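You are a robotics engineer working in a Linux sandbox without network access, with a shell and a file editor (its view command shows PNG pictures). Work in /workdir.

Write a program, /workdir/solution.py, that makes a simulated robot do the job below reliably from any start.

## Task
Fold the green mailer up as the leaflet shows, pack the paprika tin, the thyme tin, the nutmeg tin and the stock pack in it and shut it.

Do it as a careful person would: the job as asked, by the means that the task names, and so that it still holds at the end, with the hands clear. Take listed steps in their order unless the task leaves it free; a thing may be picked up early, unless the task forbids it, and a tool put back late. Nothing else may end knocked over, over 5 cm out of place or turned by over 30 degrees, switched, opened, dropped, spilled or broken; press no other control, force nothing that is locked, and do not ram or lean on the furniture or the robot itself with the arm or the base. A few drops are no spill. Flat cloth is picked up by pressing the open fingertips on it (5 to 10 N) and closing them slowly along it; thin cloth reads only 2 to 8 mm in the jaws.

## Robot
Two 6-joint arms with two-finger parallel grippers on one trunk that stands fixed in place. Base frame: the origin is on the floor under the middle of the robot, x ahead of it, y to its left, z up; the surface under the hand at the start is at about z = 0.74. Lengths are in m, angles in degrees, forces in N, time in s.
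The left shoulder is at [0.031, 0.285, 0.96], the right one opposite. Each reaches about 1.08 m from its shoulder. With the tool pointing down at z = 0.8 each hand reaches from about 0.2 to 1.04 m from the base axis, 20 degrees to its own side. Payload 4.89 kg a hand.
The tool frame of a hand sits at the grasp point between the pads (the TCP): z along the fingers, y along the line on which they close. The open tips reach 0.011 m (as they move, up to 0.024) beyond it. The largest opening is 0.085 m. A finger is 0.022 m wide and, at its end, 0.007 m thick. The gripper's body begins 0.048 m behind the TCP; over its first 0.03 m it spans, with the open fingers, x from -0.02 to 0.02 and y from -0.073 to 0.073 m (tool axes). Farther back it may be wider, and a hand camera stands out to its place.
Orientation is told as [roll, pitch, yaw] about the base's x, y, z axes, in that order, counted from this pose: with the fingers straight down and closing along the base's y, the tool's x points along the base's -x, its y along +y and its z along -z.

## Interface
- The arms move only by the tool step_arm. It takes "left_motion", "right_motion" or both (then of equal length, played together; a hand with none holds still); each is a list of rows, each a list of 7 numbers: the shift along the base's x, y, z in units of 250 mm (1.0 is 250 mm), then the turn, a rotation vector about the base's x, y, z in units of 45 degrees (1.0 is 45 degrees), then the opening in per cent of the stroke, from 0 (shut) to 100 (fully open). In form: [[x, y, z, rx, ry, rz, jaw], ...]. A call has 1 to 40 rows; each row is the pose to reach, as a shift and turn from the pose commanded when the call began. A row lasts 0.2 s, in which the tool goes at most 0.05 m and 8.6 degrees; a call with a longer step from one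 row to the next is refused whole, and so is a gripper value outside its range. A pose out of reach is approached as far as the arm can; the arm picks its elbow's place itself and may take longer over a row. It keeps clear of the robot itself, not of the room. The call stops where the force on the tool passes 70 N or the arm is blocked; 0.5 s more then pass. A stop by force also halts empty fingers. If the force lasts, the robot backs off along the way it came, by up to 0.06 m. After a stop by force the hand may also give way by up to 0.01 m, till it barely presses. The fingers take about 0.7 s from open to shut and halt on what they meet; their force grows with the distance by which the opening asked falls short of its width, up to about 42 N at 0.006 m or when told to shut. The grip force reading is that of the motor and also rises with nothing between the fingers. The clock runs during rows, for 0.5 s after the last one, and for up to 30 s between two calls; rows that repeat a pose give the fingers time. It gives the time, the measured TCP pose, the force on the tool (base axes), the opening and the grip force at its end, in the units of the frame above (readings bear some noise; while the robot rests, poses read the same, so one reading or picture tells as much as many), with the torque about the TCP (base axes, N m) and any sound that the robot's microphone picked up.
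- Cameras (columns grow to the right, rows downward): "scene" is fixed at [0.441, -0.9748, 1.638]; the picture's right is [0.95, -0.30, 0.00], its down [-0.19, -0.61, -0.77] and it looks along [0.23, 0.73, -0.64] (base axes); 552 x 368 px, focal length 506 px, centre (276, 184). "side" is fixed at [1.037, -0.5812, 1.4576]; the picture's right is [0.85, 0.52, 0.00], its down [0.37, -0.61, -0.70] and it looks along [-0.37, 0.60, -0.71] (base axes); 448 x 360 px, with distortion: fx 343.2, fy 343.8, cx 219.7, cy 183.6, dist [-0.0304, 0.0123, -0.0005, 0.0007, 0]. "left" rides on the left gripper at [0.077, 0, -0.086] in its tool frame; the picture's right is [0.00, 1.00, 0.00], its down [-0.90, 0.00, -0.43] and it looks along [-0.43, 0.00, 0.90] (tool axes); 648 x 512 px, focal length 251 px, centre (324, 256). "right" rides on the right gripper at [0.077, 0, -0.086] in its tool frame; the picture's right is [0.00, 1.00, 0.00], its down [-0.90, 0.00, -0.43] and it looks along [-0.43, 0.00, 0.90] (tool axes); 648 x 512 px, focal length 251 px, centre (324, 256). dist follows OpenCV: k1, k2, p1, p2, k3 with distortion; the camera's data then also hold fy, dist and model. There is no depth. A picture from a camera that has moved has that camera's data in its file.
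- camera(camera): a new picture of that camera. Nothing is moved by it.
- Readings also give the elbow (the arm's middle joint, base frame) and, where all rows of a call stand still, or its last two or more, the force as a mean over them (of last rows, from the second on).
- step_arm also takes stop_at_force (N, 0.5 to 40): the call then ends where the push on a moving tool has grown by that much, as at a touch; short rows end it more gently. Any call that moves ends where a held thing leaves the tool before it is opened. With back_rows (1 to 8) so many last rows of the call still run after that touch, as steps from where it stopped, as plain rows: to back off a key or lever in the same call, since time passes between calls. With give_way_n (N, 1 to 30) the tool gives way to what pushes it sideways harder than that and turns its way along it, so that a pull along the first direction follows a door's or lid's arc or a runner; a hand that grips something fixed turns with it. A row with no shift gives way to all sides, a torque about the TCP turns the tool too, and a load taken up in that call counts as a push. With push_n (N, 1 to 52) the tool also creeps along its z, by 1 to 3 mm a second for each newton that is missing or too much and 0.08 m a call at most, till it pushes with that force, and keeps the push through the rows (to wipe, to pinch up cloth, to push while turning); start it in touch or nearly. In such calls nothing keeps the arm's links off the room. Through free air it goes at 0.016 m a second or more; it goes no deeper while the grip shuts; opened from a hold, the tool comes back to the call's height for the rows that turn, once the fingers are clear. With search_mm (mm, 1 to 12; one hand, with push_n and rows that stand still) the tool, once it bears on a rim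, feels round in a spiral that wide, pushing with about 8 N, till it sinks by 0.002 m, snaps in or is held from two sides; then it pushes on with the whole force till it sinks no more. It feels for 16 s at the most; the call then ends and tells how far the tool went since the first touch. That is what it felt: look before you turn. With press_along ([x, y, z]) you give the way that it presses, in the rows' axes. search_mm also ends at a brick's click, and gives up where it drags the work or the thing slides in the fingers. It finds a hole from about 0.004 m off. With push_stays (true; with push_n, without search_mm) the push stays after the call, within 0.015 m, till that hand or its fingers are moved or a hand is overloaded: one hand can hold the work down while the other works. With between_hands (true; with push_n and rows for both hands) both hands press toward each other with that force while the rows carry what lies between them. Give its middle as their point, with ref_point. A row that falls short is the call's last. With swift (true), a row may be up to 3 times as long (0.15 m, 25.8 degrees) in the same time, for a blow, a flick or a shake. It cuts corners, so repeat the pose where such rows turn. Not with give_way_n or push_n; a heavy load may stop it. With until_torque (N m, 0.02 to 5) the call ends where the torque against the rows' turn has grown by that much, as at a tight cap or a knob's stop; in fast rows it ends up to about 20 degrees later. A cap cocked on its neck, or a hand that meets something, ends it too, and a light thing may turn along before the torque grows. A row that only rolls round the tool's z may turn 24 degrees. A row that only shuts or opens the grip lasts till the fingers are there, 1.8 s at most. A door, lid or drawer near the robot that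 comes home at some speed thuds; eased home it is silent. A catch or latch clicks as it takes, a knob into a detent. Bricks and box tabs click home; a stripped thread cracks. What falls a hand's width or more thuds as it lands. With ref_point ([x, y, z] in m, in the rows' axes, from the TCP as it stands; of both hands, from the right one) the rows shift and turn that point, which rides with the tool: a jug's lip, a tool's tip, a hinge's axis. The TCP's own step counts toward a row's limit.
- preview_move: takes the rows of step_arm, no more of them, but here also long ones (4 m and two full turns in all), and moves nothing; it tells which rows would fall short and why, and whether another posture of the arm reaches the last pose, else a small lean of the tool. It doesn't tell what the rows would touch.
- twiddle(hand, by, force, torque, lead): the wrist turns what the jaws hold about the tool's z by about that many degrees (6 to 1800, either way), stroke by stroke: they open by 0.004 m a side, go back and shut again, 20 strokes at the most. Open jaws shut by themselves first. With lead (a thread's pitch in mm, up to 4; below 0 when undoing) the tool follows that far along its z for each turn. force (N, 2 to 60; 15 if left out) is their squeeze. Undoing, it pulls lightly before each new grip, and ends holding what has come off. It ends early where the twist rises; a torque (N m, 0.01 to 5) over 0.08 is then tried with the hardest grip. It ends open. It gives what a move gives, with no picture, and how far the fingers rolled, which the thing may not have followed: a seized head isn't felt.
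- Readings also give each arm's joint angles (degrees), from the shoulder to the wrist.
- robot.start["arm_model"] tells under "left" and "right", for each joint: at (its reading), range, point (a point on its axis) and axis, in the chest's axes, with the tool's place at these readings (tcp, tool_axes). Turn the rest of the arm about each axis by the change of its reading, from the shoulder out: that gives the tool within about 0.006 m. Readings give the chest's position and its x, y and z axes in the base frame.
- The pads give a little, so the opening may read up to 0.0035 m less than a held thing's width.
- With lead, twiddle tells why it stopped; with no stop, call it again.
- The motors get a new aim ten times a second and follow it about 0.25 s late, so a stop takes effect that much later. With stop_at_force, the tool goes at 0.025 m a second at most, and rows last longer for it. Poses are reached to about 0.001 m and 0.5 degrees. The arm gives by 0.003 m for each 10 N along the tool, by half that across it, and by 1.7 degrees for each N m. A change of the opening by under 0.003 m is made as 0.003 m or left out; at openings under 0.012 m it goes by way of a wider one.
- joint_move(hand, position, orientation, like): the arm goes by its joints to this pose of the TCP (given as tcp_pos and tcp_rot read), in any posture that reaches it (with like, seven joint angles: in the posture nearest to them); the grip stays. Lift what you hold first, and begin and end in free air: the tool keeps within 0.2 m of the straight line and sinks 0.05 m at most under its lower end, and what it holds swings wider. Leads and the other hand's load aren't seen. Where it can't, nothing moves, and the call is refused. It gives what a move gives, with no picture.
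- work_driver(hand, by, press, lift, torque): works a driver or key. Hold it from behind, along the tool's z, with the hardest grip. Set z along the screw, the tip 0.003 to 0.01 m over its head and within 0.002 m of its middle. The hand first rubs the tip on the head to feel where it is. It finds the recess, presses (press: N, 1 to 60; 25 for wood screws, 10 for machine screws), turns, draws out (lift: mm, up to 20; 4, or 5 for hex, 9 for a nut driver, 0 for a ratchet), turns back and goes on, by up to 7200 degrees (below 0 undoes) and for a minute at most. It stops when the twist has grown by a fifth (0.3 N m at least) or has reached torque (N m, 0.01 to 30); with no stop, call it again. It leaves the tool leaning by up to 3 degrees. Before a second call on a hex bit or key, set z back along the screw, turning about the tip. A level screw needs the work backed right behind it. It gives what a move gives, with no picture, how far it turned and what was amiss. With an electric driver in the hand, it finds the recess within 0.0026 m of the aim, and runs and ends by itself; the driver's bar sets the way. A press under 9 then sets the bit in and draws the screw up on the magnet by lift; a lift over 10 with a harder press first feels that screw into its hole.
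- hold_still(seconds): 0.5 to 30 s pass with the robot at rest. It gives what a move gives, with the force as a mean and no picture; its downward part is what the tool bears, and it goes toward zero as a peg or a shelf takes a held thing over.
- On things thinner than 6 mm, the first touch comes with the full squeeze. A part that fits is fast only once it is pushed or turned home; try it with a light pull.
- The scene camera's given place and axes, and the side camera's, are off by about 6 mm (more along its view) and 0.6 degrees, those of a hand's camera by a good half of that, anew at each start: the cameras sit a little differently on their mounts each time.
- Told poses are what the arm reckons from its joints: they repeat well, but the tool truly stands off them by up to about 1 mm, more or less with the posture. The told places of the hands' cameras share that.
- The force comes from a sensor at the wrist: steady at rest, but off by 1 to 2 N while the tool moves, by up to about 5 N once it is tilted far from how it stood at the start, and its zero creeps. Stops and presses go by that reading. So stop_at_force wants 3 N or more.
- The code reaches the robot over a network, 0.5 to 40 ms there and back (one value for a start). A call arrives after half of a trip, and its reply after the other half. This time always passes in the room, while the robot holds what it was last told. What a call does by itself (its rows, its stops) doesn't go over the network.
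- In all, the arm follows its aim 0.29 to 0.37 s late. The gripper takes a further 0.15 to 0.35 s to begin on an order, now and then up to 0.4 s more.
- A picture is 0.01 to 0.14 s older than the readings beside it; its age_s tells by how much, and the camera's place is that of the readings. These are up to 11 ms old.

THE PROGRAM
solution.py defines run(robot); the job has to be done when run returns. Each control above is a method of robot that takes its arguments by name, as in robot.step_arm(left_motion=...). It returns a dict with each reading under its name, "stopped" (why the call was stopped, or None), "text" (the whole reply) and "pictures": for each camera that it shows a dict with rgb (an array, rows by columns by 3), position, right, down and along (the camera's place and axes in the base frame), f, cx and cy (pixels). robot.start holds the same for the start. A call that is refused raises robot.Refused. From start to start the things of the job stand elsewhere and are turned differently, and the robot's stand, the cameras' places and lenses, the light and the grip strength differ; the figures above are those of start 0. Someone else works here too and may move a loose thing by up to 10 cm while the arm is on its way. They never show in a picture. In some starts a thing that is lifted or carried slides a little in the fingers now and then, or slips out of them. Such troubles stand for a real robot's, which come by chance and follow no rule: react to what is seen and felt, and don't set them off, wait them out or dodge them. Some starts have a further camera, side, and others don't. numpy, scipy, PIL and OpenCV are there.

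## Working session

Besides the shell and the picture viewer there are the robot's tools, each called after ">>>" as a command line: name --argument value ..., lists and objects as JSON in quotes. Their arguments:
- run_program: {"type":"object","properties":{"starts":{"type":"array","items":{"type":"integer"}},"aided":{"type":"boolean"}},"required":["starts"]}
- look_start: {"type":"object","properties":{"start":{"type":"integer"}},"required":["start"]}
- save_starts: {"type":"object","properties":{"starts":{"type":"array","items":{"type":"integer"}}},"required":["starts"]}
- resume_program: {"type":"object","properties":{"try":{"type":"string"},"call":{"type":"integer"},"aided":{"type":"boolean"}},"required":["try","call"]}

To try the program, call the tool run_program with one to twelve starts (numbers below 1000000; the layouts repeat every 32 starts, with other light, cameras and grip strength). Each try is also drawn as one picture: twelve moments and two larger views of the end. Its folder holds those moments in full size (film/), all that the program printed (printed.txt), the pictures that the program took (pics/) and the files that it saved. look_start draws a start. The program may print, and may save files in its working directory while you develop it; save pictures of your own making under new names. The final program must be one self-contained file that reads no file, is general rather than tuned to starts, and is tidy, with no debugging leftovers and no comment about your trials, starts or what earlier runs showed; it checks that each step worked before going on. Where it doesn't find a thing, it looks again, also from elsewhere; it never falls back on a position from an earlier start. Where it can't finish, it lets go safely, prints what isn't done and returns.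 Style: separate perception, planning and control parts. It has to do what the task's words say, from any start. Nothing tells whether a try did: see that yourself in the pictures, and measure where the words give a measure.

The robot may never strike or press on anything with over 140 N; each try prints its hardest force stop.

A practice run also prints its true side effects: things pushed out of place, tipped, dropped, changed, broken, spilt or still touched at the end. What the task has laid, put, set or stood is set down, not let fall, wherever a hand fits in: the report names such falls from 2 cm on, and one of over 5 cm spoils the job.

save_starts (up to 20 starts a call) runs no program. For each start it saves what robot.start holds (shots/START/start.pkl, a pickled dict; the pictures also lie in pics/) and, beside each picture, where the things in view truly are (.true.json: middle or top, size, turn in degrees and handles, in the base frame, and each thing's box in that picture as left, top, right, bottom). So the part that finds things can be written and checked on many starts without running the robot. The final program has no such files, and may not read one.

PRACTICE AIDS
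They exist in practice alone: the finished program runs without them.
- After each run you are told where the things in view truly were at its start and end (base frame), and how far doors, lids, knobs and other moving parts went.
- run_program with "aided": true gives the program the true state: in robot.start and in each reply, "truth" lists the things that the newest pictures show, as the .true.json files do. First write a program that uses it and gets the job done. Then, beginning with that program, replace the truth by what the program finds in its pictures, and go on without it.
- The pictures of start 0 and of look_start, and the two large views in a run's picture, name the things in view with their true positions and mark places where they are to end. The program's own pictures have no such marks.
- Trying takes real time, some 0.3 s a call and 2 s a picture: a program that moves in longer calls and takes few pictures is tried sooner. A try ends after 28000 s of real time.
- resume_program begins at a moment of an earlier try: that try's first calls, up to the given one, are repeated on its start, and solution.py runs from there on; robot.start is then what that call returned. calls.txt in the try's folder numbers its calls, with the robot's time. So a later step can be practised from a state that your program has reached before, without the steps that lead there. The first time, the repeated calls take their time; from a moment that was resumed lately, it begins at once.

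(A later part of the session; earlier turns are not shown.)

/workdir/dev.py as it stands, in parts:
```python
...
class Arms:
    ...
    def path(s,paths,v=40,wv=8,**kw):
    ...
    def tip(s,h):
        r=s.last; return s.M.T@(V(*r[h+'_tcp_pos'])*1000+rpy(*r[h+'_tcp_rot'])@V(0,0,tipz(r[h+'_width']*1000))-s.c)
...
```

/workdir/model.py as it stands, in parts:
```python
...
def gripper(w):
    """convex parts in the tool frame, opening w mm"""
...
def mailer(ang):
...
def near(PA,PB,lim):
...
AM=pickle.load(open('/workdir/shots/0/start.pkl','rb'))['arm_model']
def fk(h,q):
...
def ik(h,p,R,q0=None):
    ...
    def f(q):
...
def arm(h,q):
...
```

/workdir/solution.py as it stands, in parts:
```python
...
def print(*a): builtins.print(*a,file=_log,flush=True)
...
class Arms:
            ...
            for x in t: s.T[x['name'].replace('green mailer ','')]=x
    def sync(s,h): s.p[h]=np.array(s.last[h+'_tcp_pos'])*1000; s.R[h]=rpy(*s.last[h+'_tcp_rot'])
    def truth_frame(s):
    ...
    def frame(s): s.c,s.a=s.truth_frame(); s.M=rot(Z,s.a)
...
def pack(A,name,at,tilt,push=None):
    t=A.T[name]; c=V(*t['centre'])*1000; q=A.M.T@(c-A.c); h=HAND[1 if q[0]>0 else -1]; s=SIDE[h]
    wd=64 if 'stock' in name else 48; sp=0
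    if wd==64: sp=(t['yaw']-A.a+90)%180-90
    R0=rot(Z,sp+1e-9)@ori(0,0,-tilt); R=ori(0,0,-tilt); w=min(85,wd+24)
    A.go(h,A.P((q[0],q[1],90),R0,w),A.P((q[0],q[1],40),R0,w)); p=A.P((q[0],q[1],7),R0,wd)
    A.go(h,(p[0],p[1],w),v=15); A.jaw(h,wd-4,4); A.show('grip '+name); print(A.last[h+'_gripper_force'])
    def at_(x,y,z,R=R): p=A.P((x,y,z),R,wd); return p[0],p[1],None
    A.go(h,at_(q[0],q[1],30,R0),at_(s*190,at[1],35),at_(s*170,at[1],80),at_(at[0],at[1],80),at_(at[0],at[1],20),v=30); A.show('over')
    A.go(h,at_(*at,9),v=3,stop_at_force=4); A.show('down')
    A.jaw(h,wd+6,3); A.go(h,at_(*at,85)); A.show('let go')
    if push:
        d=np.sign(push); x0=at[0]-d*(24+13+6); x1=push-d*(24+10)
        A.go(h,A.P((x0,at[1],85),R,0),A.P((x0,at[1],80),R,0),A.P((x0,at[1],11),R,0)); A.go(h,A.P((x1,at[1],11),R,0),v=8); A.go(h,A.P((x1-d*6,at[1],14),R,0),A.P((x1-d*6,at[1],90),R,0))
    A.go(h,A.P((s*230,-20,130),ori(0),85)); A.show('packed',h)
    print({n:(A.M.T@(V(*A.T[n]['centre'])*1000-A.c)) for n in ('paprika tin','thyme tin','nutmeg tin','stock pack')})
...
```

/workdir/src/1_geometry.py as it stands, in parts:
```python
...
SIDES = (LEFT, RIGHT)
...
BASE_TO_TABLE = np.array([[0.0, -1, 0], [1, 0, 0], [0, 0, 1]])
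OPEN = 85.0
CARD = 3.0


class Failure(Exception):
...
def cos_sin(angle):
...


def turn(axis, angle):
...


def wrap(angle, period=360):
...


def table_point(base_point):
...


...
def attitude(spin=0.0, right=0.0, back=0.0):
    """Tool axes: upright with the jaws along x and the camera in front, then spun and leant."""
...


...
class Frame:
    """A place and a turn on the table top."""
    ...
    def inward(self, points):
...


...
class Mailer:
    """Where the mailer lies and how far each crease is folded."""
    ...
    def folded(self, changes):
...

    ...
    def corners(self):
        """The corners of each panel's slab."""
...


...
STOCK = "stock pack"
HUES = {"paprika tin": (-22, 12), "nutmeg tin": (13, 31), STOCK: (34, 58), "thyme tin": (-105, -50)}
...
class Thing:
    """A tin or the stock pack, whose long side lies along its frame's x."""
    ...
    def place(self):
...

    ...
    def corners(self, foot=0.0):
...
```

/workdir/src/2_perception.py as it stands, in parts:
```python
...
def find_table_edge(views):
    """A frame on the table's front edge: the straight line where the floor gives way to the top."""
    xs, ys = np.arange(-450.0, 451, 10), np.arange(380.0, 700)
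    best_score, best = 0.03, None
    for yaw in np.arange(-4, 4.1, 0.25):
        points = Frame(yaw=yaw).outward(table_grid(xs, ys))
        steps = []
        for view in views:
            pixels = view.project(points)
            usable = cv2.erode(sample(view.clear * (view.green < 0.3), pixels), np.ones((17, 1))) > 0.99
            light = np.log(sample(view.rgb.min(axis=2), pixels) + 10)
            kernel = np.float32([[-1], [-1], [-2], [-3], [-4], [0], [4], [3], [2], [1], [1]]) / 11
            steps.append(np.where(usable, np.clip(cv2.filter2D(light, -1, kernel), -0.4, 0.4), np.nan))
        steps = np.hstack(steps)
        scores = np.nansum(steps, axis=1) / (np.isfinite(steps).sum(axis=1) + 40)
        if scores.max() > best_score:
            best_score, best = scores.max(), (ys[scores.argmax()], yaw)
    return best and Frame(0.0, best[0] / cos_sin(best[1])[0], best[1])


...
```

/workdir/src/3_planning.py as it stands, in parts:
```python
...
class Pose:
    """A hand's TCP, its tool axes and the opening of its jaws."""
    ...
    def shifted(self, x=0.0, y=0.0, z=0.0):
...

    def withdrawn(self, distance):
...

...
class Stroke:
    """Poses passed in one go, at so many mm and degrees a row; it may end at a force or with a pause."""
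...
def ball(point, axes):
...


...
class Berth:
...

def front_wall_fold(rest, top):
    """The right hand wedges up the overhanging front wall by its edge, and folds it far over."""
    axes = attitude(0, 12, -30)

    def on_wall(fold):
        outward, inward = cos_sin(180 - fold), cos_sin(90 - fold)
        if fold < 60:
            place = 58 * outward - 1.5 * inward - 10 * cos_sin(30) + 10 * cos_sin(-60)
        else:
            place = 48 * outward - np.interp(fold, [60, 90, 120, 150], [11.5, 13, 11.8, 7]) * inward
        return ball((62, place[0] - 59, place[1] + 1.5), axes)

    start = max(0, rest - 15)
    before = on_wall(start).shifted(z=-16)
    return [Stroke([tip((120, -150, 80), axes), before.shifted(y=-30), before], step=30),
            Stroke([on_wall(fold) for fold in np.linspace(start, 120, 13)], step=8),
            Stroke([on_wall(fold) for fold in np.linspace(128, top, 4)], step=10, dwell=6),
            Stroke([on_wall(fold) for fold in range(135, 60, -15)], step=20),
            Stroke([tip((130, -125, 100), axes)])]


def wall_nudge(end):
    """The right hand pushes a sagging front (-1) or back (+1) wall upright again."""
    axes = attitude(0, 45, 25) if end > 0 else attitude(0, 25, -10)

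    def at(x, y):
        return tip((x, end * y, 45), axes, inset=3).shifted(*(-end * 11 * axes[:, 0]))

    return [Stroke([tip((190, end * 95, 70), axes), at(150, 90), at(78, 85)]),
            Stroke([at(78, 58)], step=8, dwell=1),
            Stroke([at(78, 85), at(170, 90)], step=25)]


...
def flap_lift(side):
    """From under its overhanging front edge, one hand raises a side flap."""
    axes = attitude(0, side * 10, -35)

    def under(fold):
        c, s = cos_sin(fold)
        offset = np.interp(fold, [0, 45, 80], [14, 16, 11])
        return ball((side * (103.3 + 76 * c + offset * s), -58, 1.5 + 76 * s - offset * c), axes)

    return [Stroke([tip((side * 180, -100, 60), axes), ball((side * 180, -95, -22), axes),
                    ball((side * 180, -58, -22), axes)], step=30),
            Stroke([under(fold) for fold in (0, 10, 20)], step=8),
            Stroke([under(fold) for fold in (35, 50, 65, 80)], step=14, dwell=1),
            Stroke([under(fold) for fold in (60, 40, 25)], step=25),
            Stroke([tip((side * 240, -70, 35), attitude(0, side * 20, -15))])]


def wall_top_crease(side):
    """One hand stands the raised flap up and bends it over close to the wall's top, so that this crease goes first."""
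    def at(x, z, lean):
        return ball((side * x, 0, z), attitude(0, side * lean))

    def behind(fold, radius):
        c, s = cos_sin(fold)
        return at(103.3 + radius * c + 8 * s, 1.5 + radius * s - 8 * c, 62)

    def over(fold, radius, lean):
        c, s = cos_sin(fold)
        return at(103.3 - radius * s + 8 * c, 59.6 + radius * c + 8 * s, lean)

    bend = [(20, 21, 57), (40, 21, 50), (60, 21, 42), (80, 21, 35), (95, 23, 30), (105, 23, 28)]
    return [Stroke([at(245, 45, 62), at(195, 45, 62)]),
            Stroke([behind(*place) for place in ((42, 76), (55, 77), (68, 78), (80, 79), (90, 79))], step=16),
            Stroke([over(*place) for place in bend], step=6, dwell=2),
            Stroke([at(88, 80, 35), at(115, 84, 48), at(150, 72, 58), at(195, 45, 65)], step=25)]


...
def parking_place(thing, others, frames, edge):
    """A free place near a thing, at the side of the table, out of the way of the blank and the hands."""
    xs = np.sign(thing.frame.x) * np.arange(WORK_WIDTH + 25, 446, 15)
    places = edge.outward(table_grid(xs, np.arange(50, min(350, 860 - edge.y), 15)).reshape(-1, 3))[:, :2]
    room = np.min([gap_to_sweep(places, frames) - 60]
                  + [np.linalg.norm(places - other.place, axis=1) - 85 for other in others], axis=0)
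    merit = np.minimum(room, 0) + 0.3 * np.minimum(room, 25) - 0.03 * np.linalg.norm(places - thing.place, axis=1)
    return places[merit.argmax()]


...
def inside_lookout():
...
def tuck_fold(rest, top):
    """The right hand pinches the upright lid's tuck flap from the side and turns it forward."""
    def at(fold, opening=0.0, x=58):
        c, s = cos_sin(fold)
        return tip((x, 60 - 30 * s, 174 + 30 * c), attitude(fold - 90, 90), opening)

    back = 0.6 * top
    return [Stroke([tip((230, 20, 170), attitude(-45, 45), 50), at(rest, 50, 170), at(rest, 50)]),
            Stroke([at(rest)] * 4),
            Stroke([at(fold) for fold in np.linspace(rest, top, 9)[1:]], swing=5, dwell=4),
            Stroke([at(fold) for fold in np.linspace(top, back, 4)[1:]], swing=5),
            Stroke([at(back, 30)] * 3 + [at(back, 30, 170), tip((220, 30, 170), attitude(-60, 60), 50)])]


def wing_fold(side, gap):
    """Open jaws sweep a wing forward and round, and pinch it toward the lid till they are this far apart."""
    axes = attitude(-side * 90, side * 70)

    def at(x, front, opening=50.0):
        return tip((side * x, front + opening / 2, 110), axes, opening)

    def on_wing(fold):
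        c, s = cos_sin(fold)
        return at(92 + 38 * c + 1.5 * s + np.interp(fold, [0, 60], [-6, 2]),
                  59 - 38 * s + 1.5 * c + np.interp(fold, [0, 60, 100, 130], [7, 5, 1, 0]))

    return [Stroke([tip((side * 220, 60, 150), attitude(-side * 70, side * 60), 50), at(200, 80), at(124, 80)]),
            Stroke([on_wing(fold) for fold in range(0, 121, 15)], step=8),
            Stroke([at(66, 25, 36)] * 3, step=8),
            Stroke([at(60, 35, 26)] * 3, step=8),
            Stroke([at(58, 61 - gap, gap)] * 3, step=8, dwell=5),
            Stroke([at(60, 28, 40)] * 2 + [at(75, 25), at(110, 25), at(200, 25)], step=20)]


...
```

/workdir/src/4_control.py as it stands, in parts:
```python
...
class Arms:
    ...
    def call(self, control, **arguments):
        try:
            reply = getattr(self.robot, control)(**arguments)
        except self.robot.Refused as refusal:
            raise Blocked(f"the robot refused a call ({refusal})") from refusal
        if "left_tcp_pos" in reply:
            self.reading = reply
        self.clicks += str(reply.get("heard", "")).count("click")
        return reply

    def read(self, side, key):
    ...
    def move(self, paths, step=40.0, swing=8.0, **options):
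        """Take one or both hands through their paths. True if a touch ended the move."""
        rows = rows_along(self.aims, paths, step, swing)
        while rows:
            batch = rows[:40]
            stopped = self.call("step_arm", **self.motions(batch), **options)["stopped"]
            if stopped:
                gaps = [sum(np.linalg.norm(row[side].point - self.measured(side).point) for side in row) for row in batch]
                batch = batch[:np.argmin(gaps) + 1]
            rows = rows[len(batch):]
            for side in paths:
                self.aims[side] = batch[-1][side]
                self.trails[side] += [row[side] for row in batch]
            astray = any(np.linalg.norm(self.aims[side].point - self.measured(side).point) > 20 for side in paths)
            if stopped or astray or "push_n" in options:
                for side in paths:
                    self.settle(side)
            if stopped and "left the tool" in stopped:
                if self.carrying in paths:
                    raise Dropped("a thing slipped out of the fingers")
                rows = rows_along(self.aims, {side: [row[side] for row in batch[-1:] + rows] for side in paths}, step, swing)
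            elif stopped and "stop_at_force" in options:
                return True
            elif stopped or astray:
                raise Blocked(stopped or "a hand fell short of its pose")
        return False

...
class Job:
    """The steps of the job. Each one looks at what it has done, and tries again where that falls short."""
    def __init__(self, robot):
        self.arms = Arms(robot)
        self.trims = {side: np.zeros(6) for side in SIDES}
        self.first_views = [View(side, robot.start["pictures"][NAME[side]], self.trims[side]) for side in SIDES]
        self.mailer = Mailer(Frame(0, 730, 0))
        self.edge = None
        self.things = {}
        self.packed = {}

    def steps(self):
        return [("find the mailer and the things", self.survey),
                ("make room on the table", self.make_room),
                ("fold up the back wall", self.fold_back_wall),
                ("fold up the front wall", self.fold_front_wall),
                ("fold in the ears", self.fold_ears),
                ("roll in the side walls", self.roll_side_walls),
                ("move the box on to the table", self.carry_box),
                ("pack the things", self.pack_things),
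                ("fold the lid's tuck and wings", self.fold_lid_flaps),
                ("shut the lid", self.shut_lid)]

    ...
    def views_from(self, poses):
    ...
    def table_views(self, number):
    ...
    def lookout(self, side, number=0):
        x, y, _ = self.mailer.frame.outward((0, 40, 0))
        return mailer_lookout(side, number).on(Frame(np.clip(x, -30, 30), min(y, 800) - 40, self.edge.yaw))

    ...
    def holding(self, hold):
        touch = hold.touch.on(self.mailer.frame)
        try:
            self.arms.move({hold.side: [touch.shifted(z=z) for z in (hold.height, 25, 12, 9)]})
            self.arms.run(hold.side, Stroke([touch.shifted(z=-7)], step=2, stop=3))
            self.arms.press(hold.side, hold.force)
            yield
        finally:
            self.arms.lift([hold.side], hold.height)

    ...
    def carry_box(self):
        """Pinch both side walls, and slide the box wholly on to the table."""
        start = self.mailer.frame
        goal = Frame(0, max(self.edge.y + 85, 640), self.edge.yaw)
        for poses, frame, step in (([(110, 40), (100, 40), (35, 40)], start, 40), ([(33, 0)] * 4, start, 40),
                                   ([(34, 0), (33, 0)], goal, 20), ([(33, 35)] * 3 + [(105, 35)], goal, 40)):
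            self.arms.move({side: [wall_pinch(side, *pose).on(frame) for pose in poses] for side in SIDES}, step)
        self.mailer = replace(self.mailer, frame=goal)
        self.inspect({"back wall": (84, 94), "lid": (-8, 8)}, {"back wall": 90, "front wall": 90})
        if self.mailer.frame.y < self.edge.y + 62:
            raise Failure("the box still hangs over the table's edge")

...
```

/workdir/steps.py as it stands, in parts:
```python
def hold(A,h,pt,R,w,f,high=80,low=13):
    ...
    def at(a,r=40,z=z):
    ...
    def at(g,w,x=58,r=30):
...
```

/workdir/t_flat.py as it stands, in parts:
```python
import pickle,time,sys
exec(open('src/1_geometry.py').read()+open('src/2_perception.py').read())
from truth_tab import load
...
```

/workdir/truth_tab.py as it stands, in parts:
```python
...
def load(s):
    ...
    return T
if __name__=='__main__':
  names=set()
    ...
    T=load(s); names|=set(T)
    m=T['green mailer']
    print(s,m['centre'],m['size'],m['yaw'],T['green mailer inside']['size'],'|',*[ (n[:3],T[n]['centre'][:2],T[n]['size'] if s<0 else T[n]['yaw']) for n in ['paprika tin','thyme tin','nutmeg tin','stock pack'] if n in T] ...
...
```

```bash
cd /workdir && cat > build <<'E'
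#!/bin/bash
# ./build            -> plain solution.py ;  ./build dev [python statements] -> with the logging wrapper
cd /workdir
cat src/1_geometry.py src/2_perception.py src/3_planning.py src/4_control.py > solution.py
if [ "$1" = dev ]; then cat src/devwrap.py >> solution.py; shift; for l in "$@"; do echo "$l" >> solution.py; done; fi
python3 -c "import ast;ast.parse(open('solution.py').read())"
E
chmod +x build
cat > mock.py <<'E'
"""Kinematic dry run of the program: reach, self collision, hand against hand, hand against table."""
import sys,pickle,time,inspect as I
exec(''.join(open(f'src/{n}.py').read() for n in ('1_geometry','2_perception','3_planning','4_control')))
import model as M
from truth_tab import load
np.set_printoptions(precision=0,suppress=True,linewidth=170)
EDGES=[507,607,558,461,458,602,509,508,553,509,559,461,460,555,509,554,502,560,462,460,603,559,458,556,511,555,507,508,608,557,556,558]
B=BASE_TO_TABLE
class Robot:
    class Refused(Exception): pass
    def __init__(s,n):
        s.start=pickle.load(open(f'shots/{n}/start.pkl','rb')); s.log=[]; s.t=0; s.calls=0
        s.p={h:np.array(s.start[h+'_tcp_pos'])*1000 for h in ('left','right')}; s.w={h:85 for h in s.p}
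        s.R={h:Rotation.from_euler('xyz',s.start[h+'_tcp_rot'],degrees=True).as_matrix()*(-1,1,-1) for h in s.p}
        s.q={h:np.array(s.start[h+'_joint angles']) for h in s.p}
    def reply(s):
        s.calls+=1; r={'stopped':None,'text':'','heard':'click, click' if s.where().count('roll_side_wall') and s.w['left']+s.w['right']==0 else ''}
        for h in s.p:
            r[h+'_tcp_pos']=s.p[h]/1000; r[h+'_tcp_rot']=Rotation.from_matrix(s.R[h]*(-1,1,-1)).as_euler('xyz',degrees=True); r[h+'_width']=s.w[h]/1000; r[h+'_gripper_force']=15
        return r
    def where(s): return '/'.join([f.function for f in I.stack(0)[::-1] if f.function in vars(Job) or f.function.startswith('fold_')])
    def poses(s,h,rows): return [(s.p[h]+np.array(r[:3])*250,Rotation.from_rotvec(np.array(r[3:6])*45,degrees=True).as_matrix()@s.R[h],r[6]*.85) for r in rows]
    def step_arm(s,left_motion=None,right_motion=None,**kw):
        P={h:s.poses(h,m) for h,m in (('left',left_motion),('right',right_motion)) if m}; n=len(next(iter(P.values()))); assert 1<=n<=40; w=s.where()
        for i in range(n):
            for h in P:
                p,R,j=P[h][i]; d=np.linalg.norm(p-s.p[h]); assert d<=50 and np.degrees(Rotation.from_matrix(R@s.R[h].T).magnitude())<=8.6 and 0<=j<=85.0001
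                s.p[h],s.R[h],s.w[h]=p,R,j
            s.t+=max(.2,d/25) if 'stop_at_force' in kw else .2
            s.log.append((w,s.calls,tuple(P),dict(s.p),dict(s.R),dict(s.w),JOB.mailer,dict(JOB.things),set(JOB.packed)))
        s.t+=.5; return s.reply()
    def preview_move(s,left_motion=None,right_motion=None):
        h='left' if left_motion else 'right'; ok=True
        for p,R,j in s.poses(h,left_motion or right_motion):
            q,e=M.ik(h,p,R,s.q[h]); ok&=e<1
        return {'text':'every row is in reach' if ok else 'would fall short'}
    def hold_still(s,seconds): s.t+=seconds; return s.reply()
    def camera(s,camera): s.t+=0; s.pics=getattr(s,'pics',0)+1; return {'pictures':{camera:None}}
def dry(n,collide):
    global JOB,View,find_thing
    T=load(n); r=Robot(n); View=lambda *a:None; JOB=job=Job(r); m=T['green mailer']
    def survey():
        job.table_views(0); job.table_views(1)
        job.mailer=Mailer(Frame(*table_point(m['centre'])[:2],wrap(m['yaw']+90))); job.edge=Frame(0,EDGES[n],0)
        job.things={k:Thing(k,Frame(*table_point(T[k]['centre'])[:2],wrap(T[k]['yaw']+90,180) if k==STOCK else 0)) for k in HUES}
    def insp(ranges=None,expected=None):
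        job.mailer=job.mailer.folded(expected or {}); job.views_from({side:job.lookout(side) for side in SIDES})
    def inside(side,names):
        job.views_from({side:inside_lookout().on(job.mailer.frame)})
        for k,p in zip(list(HUES)[:2]+[list(HUES)[3],STOCK],((-58,24),(57,-16),(-14,-16),(21,32))):
            if k in names: job.packed[k]=Thing(k,Frame(*p))
    job.survey=survey; job.inspect=insp; job.look_inside=inside; find_thing=lambda name,*a:job.things[name]
    ts=[]
    for title,step in job.steps(): step(); ts.append(round(r.t))
    print(f'== {n} edge {EDGES[n]} calls {r.calls} pics {r.pics} t',ts,{k[:3]:t.place for k,t in job.things.items()})
    q=dict(r.q); bad={}; ext=0; arms={}
    def note(k,w,v,info):
        if (k,w) not in bad or v>bad[k,w][0]: bad[k,w]=(v,info)
    for i,(w,c,hs,p,R,j,ml,things,packed) in enumerate(r.log):
        last=i+1==len(r.log) or r.log[i+1][1]!=c
        if i%3 and not last: continue
        for h in hs:
            q[h],e=M.ik(h,p[h],R[h],q[h]); pts=M.fk(h,q[h])[2]; info=(h,c,ml.frame.inward(table_point(p[h]/1000)),q[h])
            if e>1: note('reach',w,e,info)
            if q[h][3]>154: note('elbow',w,q[h][3],info)
            d=np.hypot(pts[5][0]-30,pts[5][2]-960)
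            if d<240: note('beam',w,240-d,info)
            rg=np.array(M.AM[h]['range']); o=np.maximum(rg[:,0]-q[h],q[h]-rg[:,1]); o[2]=-99
            if o.max()>-5: note('joint%d'%o.argmax(),w,o.max(),info)
            if abs(q[h][5])<12 or abs(q[h][5])>168: note('singular',w,1,info)
            arms[h]={**M.place(M.gripper(j[h]),p[h],R[h]),**M.arm(h,q[h])}
            if h=='left':
                x=max(max(v[:,1].max() for v in arms[h].values()),pts[3][1]+60)
                if x>570: note('left extent',w,x,info)
            for k,v in arms[h].items():
                on=v[v[:,0]>EDGES[n]]
                if len(on) and on[:,2].min()<743 and not k.startswith('pad'): note('table',w,743-on[:,2].min(),(k,*info))
            if collide:
                tp={k:t.corners()@B+740*Z for k,t in things.items() if k not in packed}
                if not any(x in w for x in('take','deliver','grip','pack/')):
                    for d,a,b in M.near(arms[h],tp,8)[:1]: note('thing',w,8-d,(d,a,b,*info))
        if collide and len(arms)==2:
            for d,a,b in M.near(arms['left'],arms['right'],15)[:1]: note('hands',w,15-d,(d,a,b,c))
    for (k,w),(v,info) in bad.items(): print('  ',k,w,round(v,1),*info)
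    return r
if __name__=='__main__':
    for n in sys.argv[2:]: dry(int(n),sys.argv[1]=='c')
E
python3 -c "
import model as M; print(M.AM['left']['range'],M.AM['right']['range'],M.AM['left']['at'])"; time python3 mock.py c 4 28
```

```text
[[-170.0, 170.0], [-95.0, 112.0], [0.0, 0.0], [2.0, 164.0], [-66.0, 273.0], [-170.0, 170.0], [-175.0, 175.0]] [[-170.0, 170.0], [-95.0, 112.0], [0.0, 0.0], [2.0, 164.0], [-66.0, 273.0], [-170.0, 170.0], [-175.0, 175.0]] [12.2, 5.85, 0.0, 104.78, 110.65, 89.99, 12.18]
== 4 edge 458 calls 289 pics 53 t [7, 51, 120, 147, 219, 338, 347, 426, 508, 543] {'pap': array([-435.,  688.]), 'nut': array([360., 763.]), 'sto': array([360., 598.]), 'thy': array([-357.,  773.])}
   left extent make_room/set_aside/deliver 588.4 left 7 [-337.   73.   31.] [-14.  36.  -0. 102. 138.  90. -14.]
   table fold_back_wall/lift_lid/work/holding 6.3 back+ left 40 [-25. -15.   6.] [ 33.  39.   0. 117. 178. 103.  31.]
   table fold_back_wall/crease/fold_to/work/holding 8.1 back- left 48 [-162.  -25.   14.] [ -2.  31.   0. 130. 159.  55. -92.]
   table fold_front_wall/crease/fold_to/work/holding 3.3 back+ left 60 [-35.  10.   7.] [ 27.  38.  -0. 108. 153.  94.  27.]
   beam fold_front_wall/crease/fold_to/work/perform 85.0 right 62 [ 125. -162.  100.] [ 26.  14.   0. 152. 198.  91.  22.]
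   hands fold_front_wall/crease/fold_to/work/perform 1.0 14.0 coup- back+ 64
   beam fold_front_wall/crease/fold_to/views_from 21.1 right 69 [ 152. -114.  128.] [ 13.   6.   0. 148. 183.  79.  13.]
   table fold_ears/work/holding 5.7 back+ left 71 [-49. -12.  18.] [ 17.  34.   0. 117. 157.  69. -72.]
   table roll_side_walls/roll_side_wall/holding 5.7 back+ left 109 [-49. -12.  18.] [ 18.  31.  -0. 123. 162.  69. -70.]
   elbow roll_side_walls/roll_side_wall/perform 158.6 left 145 [-184. -111.   51.] [ 16.  35.   0. 159. 230.  90.  13.]
   beam roll_side_walls/roll_side_wall/perform 99.0 left 145 [-184. -111.   51.] [ 16.  35.   0. 159. 230.  90.  13.]
   left extent roll_side_walls/roll_side_wall/perform 594.6 left 151 [-236.    0.   54.] [-22.  28.  -0. 133. 126.  35. -41.]
   left extent pack_things/pack/take/views_from 584.0 left 181 [-435.    8.  117.] [-17.  21.  -0. 121. 161.  84. -16.]
   left extent pack_things/pack/take/grip 585.9 left 183 [-435.   41.   28.] [-16.  35.  -0. 117. 171.  85. -15.]
   singular fold_lid_flaps/crease/fold_tuck/work/perform 1 right 233 [116.  60. 204.] [-7. 45. -0. 78. 33.  7.  0.]
   left extent fold_lid_flaps/crease/fold_wing/work/perform 604.5 left 256 [-220.  105.  117.] [-14.  45.  -0.  88. 100.  24.  55.]
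   left extent fold_lid_flaps/crease/fold_wing/views_from 589.8 left 264 [-220.   34.  127.] [-13.  36.  -0.  98. 104.  33.  36.]
== 28 edge 608 calls 303 pics 56 t [7, 59, 136, 162, 234, 354, 362, 440, 523, 557] {'pap': array([-360.,  733.]), 'nut': array([390., 673.]), 'sto': array([390., 853.]), 'thy': array([-360.,  853.])}
   table fold_back_wall/lift_lid/work/holding 6.3 back+ left 54 [-25. -15.   6.] [ 26.  48.  -0.  97. 168. 101.  24.]
   table fold_back_wall/crease/fold_to/work/holding 8.1 back+ left 62 [-162.  -25.   14.] [ -1.  41.   0. 105. 145.  55. -92.]
   table fold_front_wall/crease/fold_to/work/holding 3.3 back+ left 74 [-35.  10.   7.] [ 22.  49.  -0.  84. 140.  93.  22.]
   hands fold_front_wall/crease/fold_to/work/perform 1.0 14.0 coup- back+ 78
   table fold_ears/work/holding 5.7 back+ left 85 [-49. -12.  18.] [ 13.  45.  -0.  93. 143.  69. -76.]
   table roll_side_walls/roll_side_wall/holding 5.7 back+ left 123 [-49. -12.  18.] [ 14.  41.  -0. 101. 147.  69. -75.]
   left extent roll_side_walls/roll_side_wall/perform 602.1 left 165 [-236.    0.   54.] [-16.  40.   0. 108. 120.  32. -32.]
   singular fold_lid_flaps/crease/fold_tuck/work/perform 1 right 247 [ 79.  60. 204.] [-3. 52. -0. 64. 27.  3.  0.]
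   left extent fold_lid_flaps/crease/fold_wing/work/perform 604.7 left 270 [-232.   75.  146.] [-13.  43.  -0.  83. 101.  30.  49.]
   left extent fold_lid_flaps/crease/fold_wing/views_from 600.9 left 278 [-220.   45.  120.] [-13.  44.  -0.  88. 100.  27.  48.]<string>:1110: UserWarning: Gimbal lock detected. Setting third angle to zero since it is not possible to uniquely determine all angles.

real	0m29.607s
user	0m29.576s
sys	0m0.217s
```

```bash
cd /workdir && cat > /tmp/b.py <<'E'
import pickle,numpy as np,sys
sys.path.insert(0,'/workdir')
import model as M
np.set_printoptions(precision=0,suppress=True,linewidth=170)
D=pickle.load(open('pv_q.pkl','rb'))
rows=[]
for q,e,ok,t,pt,lx,ly,pts in D:
    if e>1 or (not ok and 'body' not in t): continue
    rows.append((ok,q[3],[np.hypot(p[0]-30,p[2]-960) for p in pts[4:7]],pts[5],pts[4],q,lx,ly))
print('bad with elbow<154')
for r in sorted([r for r in rows if not r[0] and r[1]<154],key=lambda r:-r[2][1])[:14]: print(round(r[1]),np.array(r[2]),r[3],r[4],r[5],r[6:])
print('ok nearest')
for r in sorted([r for r in rows if r[0]],key=lambda r:r[2][1])[:14]: print(round(r[1]),np.array(r[2]),r[3],r[4],r[5],r[6:])
print('ok elbow',sorted([round(r[1],1) for r in rows if r[0]])[-8:])
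E
python3 /tmp/b.py; cut -c1-150 runs/033_start4/log.txt | head -50
```

```text
bad with elbow<154
151 [210. 258. 264.] [ 190. -370. 1162.] [  89. -447. 1162.] [ -53.  -56.    0.  151.   86.   64. -111.] (22.36609307234078, -16.235638545013423)
148 [168. 256. 251.] [ 246. -543. 1097.] [ 127. -586. 1097.] [-70. -14.  -0. 148.  79.  64. -35.] (57.68610301148979, -17.097714582563583)
152 [201. 254. 249.] [ 191. -390. 1157.] [  69. -426. 1157.] [-73. -64.   0. 152.  80.  62.   1.] (14.269345747980047, -24.915815717499637)
124 [294. 217. 306.] [188. -65. 811.] [ 284. -147.  811.] [ 49.  55.  -0. 124. 227. 111.  45.] (17.376010242471374, -49.019177114209505)
141 [260. 206. 237.] [ 152. -179.  794.] [ 230. -279.  794.] [ 38.  63.  -0. 141. 265.  69.  93.] (51.498955341000396, -44.385923487754184)
133 [262. 188. 263.] [ 160. -107.  825.] [ 255. -192.  825.] [ 48.  53.   0. 133. 236.  96. 116.] (29.745750598933036, -42.13155788175118)
147 [227. 173. 216.] [ 154. -200.  840.] [ 223. -307.  840.] [ 33.  55.   0. 147. 270.  66.  81.] (52.64511370841409, -53.41726286171839)
137 [235. 160. 245.] [ 131. -124.  835.] [ 229. -205.  835.] [ 50.  52.   0. 137. 238. 116.  18.] (13.915445257089154, -52.2402667950473)
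137 [188. 128. 195.] [  54. -118.  834.] [ 169. -172.  834.] [ 65.  52.   0. 137. 221. 134. -37.] (2.0630035190610556, -52.14206790249959)
ok nearest
159 [133.  57. 179.] [  61. -221.  912.] [ 154. -306.  912.] [ 48.  41.  -0. 159. 223. 131. -42.] (-12.707163197379154, -45.08093741680143)
147 [158.  61. 178.] [  79. -155.  924.] [ 184. -227.  924.] [ 56.  33.   0. 147. 216. 130. -11.] (0.7577988094372685, -51.35850892549133)
151 [174.  86. 220.] [ 115. -178.  977.] [ 204. -269.  977.] [ 45.  19.  -0. 151. 207. 130. -22.] (-7.798758662918166, -52.14362637879872)
136 [196.  90. 191.] [120. -89. 958.] [ 226. -160.  958.] [ 56.  28.  -0. 136. 220. 106.  63.] (30.32403228032795, -51.11544201697017)
146 [183.  92. 220.] [ 109. -153.  913.] [ 206. -235.  913.] [ 50.  36.   0. 146. 201. 122.  52.] (-7.7650277399114405, -36.30122357691284)
139 [193.  96. 191.] [ 110. -108. 1013.] [ 215. -180. 1013.] [ 56.  16.   0. 139. 202. 106.  14.] (24.69145244189677, -43.55196086624638)
159 [159. 103. 231.] [ 125. -234.  999.] [ 184. -346.  999.] [ 28.   8.   0. 159. 211. 101. -42.] (9.021468180685535, -44.16319103376766)
138 [198. 106. 233.] [ 111. -108.  892.] [ 216. -180.  892.] [ 56.  40.   0. 138. 192. 133.  87.] (-14.345642985780232, -42.68659517569317)
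143 [191. 109. 211.] [ 102. -144.  878.] [ 203. -220.  878.] [ 53.  44.   0. 143. 229. 126.  42.] (3.7865288654708777, -52.8337457146584)
149 [191. 110. 203.] [ 134. -178.  925.] [ 218. -274.  925.] [ 41.  33.  -0. 149. 228.  81. -13.] (35.27415463685992, -32.30975369348368)
148 [196. 113. 204.] [ 139. -168.  933.] [ 225. -262.  933.] [ 42.  31.  -0. 148. 227.  81.  79.] (37.484639724564055, -34.29898957094204)
153 [187. 122. 234.] [ 137. -207.  900.] [ 208. -312.  900.] [ 34.  41.  -0. 153. 250. 102.  89.] (16.625302057537553, -54.978951692515395)
154 [192. 136. 242.] [ 166. -219.  955.] [ 222. -333.  955.] [ 26.  24.  -0. 154. 239.  71.  72.] (40.87524626996813, -51.13593923462346)
151 [197. 140. 214.] [ 116. -210. 1070.] [ 193. -311. 1070.] [ 37.  -9.   0. 151. 158. 114. 109.] (-10.447057773439768, -26.808679252400644)
ok elbow [np.float64(157.4), np.float64(157.5), np.float64(158.1), np.float64(158.2), np.float64(158.6), np.float64(159.0), np.float64(159.3), np.float64(159.4)]
(55, -150, -25) 90 20 -45 right hand would fall short: row 2 (row 2: the arm would meet the robot's body; short by 0.032 m and 3.0 degrees; no clear p
(55, -150, -25) 90 35 -35 right hand would fall short: row 2 (row 2: the arm would meet the robot's body; short by 0.045 m and 5.0 degrees; no clear p
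(55, -150, -25) 45 35 -35 right hand would fall short: row 2 (row 2: the arm would meet the robot's body; short by 0.045 m and 5.0 degrees; no clear p
(55, -150, -25) 0 35 -35 right hand would fall short: row 2 (row 2: the arm would meet the robot's body; short by 0.045 m and 5.0 degrees; no clear po
(55, -150, -25) 90 45 -25 right hand would fall short: row 2 (row 2: the arm would meet the robot's body; short by 0.107 m and 12.0 degrees; no clear 
(55, -150, -25) 90 0 -60 right hand would fall short: row 2 (row 2: the arm would meet the robot's body; short by 0.054 m and 8.0 degrees; no clear po
(55, -150, -25) 0 45 -45 right hand would fall short: row 2 (row 2: the arm would meet the robot's body; short by 0.174 m and 23.0 degrees; another po
(55, -150, -25) -45 45 -45 right hand would fall short: row 2 (row 2: the arm would meet the robot's body; short by 0.172 m and 24.0 degrees; another 
(55, -150, -25) 45 45 -45 right hand would fall short: row 2 (row 2: the arm would meet the robot's body; short by 0.174 m and 23.0 degrees; another p
(55, -104, -20) 90 20 -45 right hand would fall short: row 2 (row 2: the arm would meet the robot's body; short by 0.029 m and 3.0 degrees; no clear p
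(55, -104, -20) 90 35 -35 right hand would fall short: row 2 (row 2: the arm would meet the robot's body; short by 0.022 m and 2.0 degrees; no clear p
(55, -104, -20) 45 35 -35 right hand would fall short: row 2 (row 2: the arm would meet the robot's body; short by 0.022 m and 2.0 degrees; no clear p
(55, -104, -20) 0 35 -35 right hand would fall short: row 2 (row 2: the arm would meet the robot's body; short by 0.022 m and 2.0 degrees; no clear po
(55, -104, -20) 90 45 -25 every row is in reach
(55, -104, -20) 90 0 -60 right hand would fall short: row 2 (row 2: the arm would meet the robot's body; short by 0.05 m and 6.0 degrees; no clear pos
(55, -104, -20) 0 45 -45 right hand would fall short: row 2 (row 2: the arm would meet the robot's body; short by 0.064 m and 8.0 degrees; no clear po
(55, -104, -20) -45 45 -45 right hand would fall short: row 2 (row 2: the arm would meet the robot's body; short by 0.064 m and 9.0 degrees; no clear 
(55, -104, -20) 45 45 -45 right hand would fall short: row 2 (row 2: the arm would meet the robot's body; short by 0.065 m and 9.0 degrees; no clear p
(150, -50, -15) 90 20 -45 right hand would fall short: row 2 (row 2: the arm would meet the robot's body; short by 0.023 m and 2.0 degrees; no clear p
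(150, -50, -15) 90 35 -35 right hand would fall short: row 2 (row 2: the arm would meet the robot's body; short by 0.03 m and 3.0 degrees; no clear po
(150, -50, -15) 45 35 -35 right hand would fall short: row 2 (row 2: the arm would meet the robot's body; short by 0.028 m and 3.0 degrees; no clear p
(150, -50, -15) 0 35 -35 right hand would fall short: row 2 (row 2: the arm would meet the robot's body; short by 0.028 m and 3.0 degrees; no clear po
(150, -50, -15) 90 45 -25 every row is in reach
(150, -50, -15) 90 0 -60 right hand would fall short: row 2 (row 2: the arm would meet the robot's body; short by 0.056 m and 8.0 degrees; no clear po
(150, -50, -15) 0 45 -45 right hand would fall short: row 2 (row 2: the arm would meet the robot's body; short by 0.135 m and 19.0 degrees; no clear p
(150, -50, -15) -45 45 -45 right hand would fall short: row 2 (row 2: the arm would meet the robot's body; short by 0.134 m and 19.0 degrees; no clear
(150, -50, -15) 45 45 -45 right hand would fall short: row 2 (row 2: the arm would meet the robot's body; short by 0.135 m and 19.0 degrees; no clear 
```

```bash
cd /workdir && sed -n '/^def run/,$p' runs/034_start4/solution.py | cut -c1-260; cut -c1-260 runs/034_start4/log.txt | head -30; grep -n "10 -35\|0 -35\|20 -30\|-30 " runs/033_start4/log.txt | cut -c1-140 | head -20; python3 - <<'E'
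import pickle,numpy as np
D=pickle.load(open('/workdir/pv_q.pkl','rb'))
d=np.array([[np.hypot(p[7][5][0]-30,p[7][5][2]-960),p[2],p[0][3],p[1]] for p in D])
for lo in range(40,400,30):
    m=(d[:,0]>=lo)&(d[:,0]<lo+30)&(d[:,3]<1); print(lo,m.sum(),d[m,1].sum())
E
```

```text
def run(robot):
    A=Arms(robot); A.c=V(0,0,740); A.a=-90; A.M=rot(Z,-90); rng=np.random.default_rng(0); out=[]
    A.go('left',A.P((-450,500,300),ori(0),85))
    def pv(h,*poses):
        rows=[[float(x) for x in(*((p-A.p[h])/250),*(Rot.from_matrix(R@A.R[h].T).as_rotvec(degrees=True)/45),w/.85)] for p,R,w in poses]
        try: r=robot.preview_move(**{h+'_motion':rows}); return r['text'].replace('\n',' ')
        except robot.Refused as e: return 'REF '+str(e)[:200]
    for i in range(400):
        pt=(rng.uniform(-100,450),rng.uniform(300,520),rng.uniform(-25,200)); sp=rng.uniform(-90,90); lx=rng.uniform(-20,70); ly=rng.uniform(-55,15)
        P=A.P(pt,ori(sp,lx,ly)); out.append((pt,sp,lx,ly,P,pv('right',P)))
    pickle.dump((out,A.p['right'],A.R['right']),open('pv.pkl','wb'))
40 3 2.0
70 7 4.0
100 15 6.0
130 26 13.0
160 36 22.0
190 36 21.0
220 46 42.0
250 55 52.0
280 52 52.0
310 37 35.0
340 28 28.0
370 21 21.0
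```

```bash
cd /workdir && cat > ed.py <<'E'
class Ed:
    def __init__(s,n): import glob; s.f=glob.glob(f'/workdir/src/{n}*')[0]; s.s=open(s.f).read()
    def rep(s,a,b,n=1):
        assert s.s.count(a)==n,(s.s.count(a),a); s.s=s.s.replace(a,b); return s
    def span(s,a,b,new):
        i=s.s.index(a); j=s.s.index(b,i+1) if b else len(s.s); s.s=s.s[:i]+new+s.s[j:]; return s
    def __enter__(s): return s
    def __exit__(s,t,*a):
        if t is None: open(s.f,'w').write(s.s)
E
python3 - <<'E'
from ed import Ed
with Ed(3) as e:
    e.span('def front_wall_fold','def wall_nudge','''def front_wall_fold(rest, top):
    """The right hand wedges up the overhanging front wall by its edge, and folds it far over."""
    axes = attitude(0, 12, -25)

    def on_wall(fold):
        outward, inward = cos_sin(180 - fold), cos_sin(90 - fold)
        if fold < 65:
            place = 58 * outward - 1.5 * inward - 10 * cos_sin(25) + 10 * cos_sin(-65)
        else:
            place = 48 * outward - np.interp(fold, [65, 90, 125, 155], [11.5, 13, 11.8, 7]) * inward
        return ball((62, place[0] - 59, place[1] + 1.5), axes)

    start = max(0, rest - 20)
    before = on_wall(start).shifted(z=-18 if rest < 30 else 0)
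    return [Stroke([tip((100, -134, 90), axes), tip((62, -134, 20), axes), replace(before, point=vec(
                before.point[0], -142, before.point[2])), before], step=30),
            Stroke([on_wall(fold) for fold in np.linspace(start, 120, 13)], step=8),
            Stroke([on_wall(fold) for fold in np.linspace(128, top, 4)], step=10, dwell=6),
            Stroke([on_wall(fold) for fold in range(135, 60, -15)], step=20),
            Stroke([tip((120, -110, 100), axes)])]


''')
    e.span('''    start = max(0, rest - 20)''','''            Stroke([on_wall(fold) for fold in np.linspace(start, 120, 13)]''','''    start = max(0, rest - 20)
    down = [tip((100, -134, 90), axes), tip((62, -134, 25), axes)]
    if start == 0:
        down += [tip((62, -134, -33), axes), on_wall(0).shifted(z=-18)]
    return [Stroke(down, step=30),
''')
    e.rep('axes = attitude(0, side * 10, -35)','axes = attitude(0, side * 10, -28)')
    e.rep('offset * s), -58,','offset * s), -59,')
    e.rep('''[tip((side * 180, -100, 60), axes), ball((side * 180, -95, -22), axes),
                    ball((side * 180, -58, -22), axes)]''','''[ball((side * 180, y, z), axes) for y, z in ((-76, 70), (-76, -26), (-59, -26))]''')
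    e.rep('Stroke([at(245, 45, 62), at(195, 45, 62)])','Stroke([at(232, 45, 52), at(195, 45, 62)])')
    e.rep('tip((side * 220, 60, 150), attitude(-side * 70, side * 60), 50), at(200, 80), at(124, 80)','tip((side * 195, 50, 140), attitude(-side * 70, side * 55), 50), at(175, 80), at(124, 80)')
    e.rep('at(110, 25), at(200, 25)]','at(110, 25), at(165, 25)]')
    e.rep('return tip((x, 60 - 30 * s, 174 + 30 * c), attitude(fold - 90, 90), opening)','''pinch = tip((58, 0, 25), attitude(-90, 72), opening).shifted(x - 58, z=(x - 58) / 3)
        return Pose(vec(0, 60, 174) + turn(X, fold) @ pinch.point, turn(X, fold) @ pinch.axes, opening)''')
    e.rep('''    def at(fold, opening=0.0, x=58):
        c, s = cos_sin(fold)
        pinch = tip((58, 0, 25), attitude(-90, 72), opening).shifted(x - 58, z=(x - 58) / 3)
''','''    def at(fold, opening=0.0, withdrawn=0.0):
        pinch = tip((58, 0, 25), attitude(-90, 72), opening).withdrawn(withdrawn)
''')
    e.rep('at(rest, 50, 170)','at(rest, 50, 110)').rep('at(back, 30, 170), tip((220, 30, 170), attitude(-60, 60), 50)]','at(back, 30, 110)]')
    e.rep('WORK_WIDTH + 25, 446, 15','WORK_WIDTH + 25, WORK_WIDTH + 86, 15')
with Ed(2) as e:
    e.rep('return best and Frame(0.0, best[0] / cos_sin(best[1])[0], best[1])','return best and Frame(*Frame(yaw=best[1]).outward((WORK_LINE, best[0], 0))[:2], best[1])')
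with Ed(1) as e:
    e.rep('CARD = 3.0\n','CARD = 3.0\nWORK_LINE = 15.0  # The mailer is worked on at this x, which keeps the left wrist off the wall.\n')
with Ed(4) as e:
    e.rep('np.clip(x, -30, 30)','np.clip(x, WORK_LINE - 30, WORK_LINE + 30)').rep('Frame(0, max(self.edge.y + 85','Frame(WORK_LINE, max(self.edge.y + 85').rep('(hold.height, 25, 12, 9)','(hold.height, 27, 14, 11)')
E
sed -i 's/job.edge=Frame(0,EDGES/job.edge=Frame(15,EDGES/; s/on\[:,2\].min()<743 and/on[:,2].min()<743 and not w.endswith("holding") and/' mock.py; python3 mock.py c 4 28 2>&1
```

```text
== 4 edge 458 calls 281 pics 52 t [7, 40, 110, 137, 209, 328, 337, 416, 497, 532] {'pap': array([-326.,  867.]), 'nut': array([375., 763.]), 'sto': array([375., 598.]), 'thy': array([-357.,  773.])}
   beam fold_front_wall/crease/fold_to/work/perform 53.6 right 54 [  80. -144.   68.] [ 28.  21.  -0. 145. 194.  91.  25.]
   hands fold_front_wall/crease/fold_to/work/perform 1.5 13.5 coup- back+ 56
   elbow roll_side_walls/roll_side_wall/perform 155.4 right 103 [183. -85.  62.] [ 10.  22.   0. 155. 206.  85.   9.]
   beam roll_side_walls/roll_side_wall/perform 60.2 right 103 [183. -85.  62.] [ 10.  22.   0. 155. 206.  85.   9.]
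   table fold_lid_flaps/crease/fold_tuck/work/perform 19.7 w2 right 227 [ 81.  29. 166.] [ -4.  65.  -0.  88. 263.  14.  95.]
   singular fold_lid_flaps/crease/fold_tuck/work/perform 1 right 230 [150.  11. 199.] [-12.  39.   0. 118. 184.   9.  53.]
== 28 edge 608 calls 303 pics 56 t [7, 58, 136, 163, 235, 354, 362, 441, 522, 557] {'pap': array([-345.,  733.]), 'nut': array([405., 688.]), 'sto': array([390., 853.]), 'thy': array([-345.,  853.])}
   hands fold_front_wall/crease/fold_to/work/perform 1.5 13.5 coup- back+ 78
   left extent roll_side_walls/roll_side_wall/perform 574.3 left 170 [-210.    0.   52.] [-13.  42.   0. 108. 123.  27. -30.]
   table fold_lid_flaps/crease/fold_tuck/work/perform 20.1 w2 right 249 [ 81.  29. 166.] [ -4.  68.   0.  78. 255.  14.  94.]
   singular fold_lid_flaps/crease/fold_tuck/work/perform 1 right 252 [185.   1. 204.] [-15.  37.  -0. 113. 160.   8.  36.]
```

```bash
cd /workdir && python3 - <<'E'
import pickle,numpy as np,cv2
D=pickle.load(open('pv_q.pkl','rb'))
im=np.full((600,1500,3),255,'u1')
for q,e,ok,t,pt,lx,ly,pts in D:
    c=(0,160,0) if ok else (0,0,255) if 'body' in t else (255,0,0)
    p=pts[5]
    cv2.circle(im,(int(p[0]),int(1300-p[2])),3,c,-1)
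    cv2.circle(im,(int(500+p[0]),int(-p[1]*.8+50)),3,c,-1)
    cv2.circle(im,(int(1000+(q[3]-100)*7),int(300-q[1]*3.5)),3,c,-1)
for v in range(0,500,100): cv2.putText(im,str(v),(v,590),0,.4,(0,0,0)); cv2.putText(im,str(v),(500+v,590),0,.4,(0,0,0)); cv2.putText(im,str(1200-v),(0,100+v),0,.4,(0,0,0)); cv2.putText(im,str(-v),(480,int(50+v*.8)),0,.4,(0,0,0))
for v in range(100,170,10): cv2.putText(im,str(v),(1000+(v-100)*7,590),0,.4,(0,0,0))
for v in range(-60,80,20): cv2.putText(im,str(v),(975,int(300-v*3.5)),0,.4,(0,0,0))
cv2.imwrite('pics/m.png',im)
E
grep -c . runs/033_start4/log.txt; grep "every row" runs/033_start4/log.txt | cut -c1-60 | tr '\n' ';'
```

```text
27
(55, -104, -20) 90 45 -25 every row is in reach;(150, -50, -15) 90 45 -25 every row is in reach;
```

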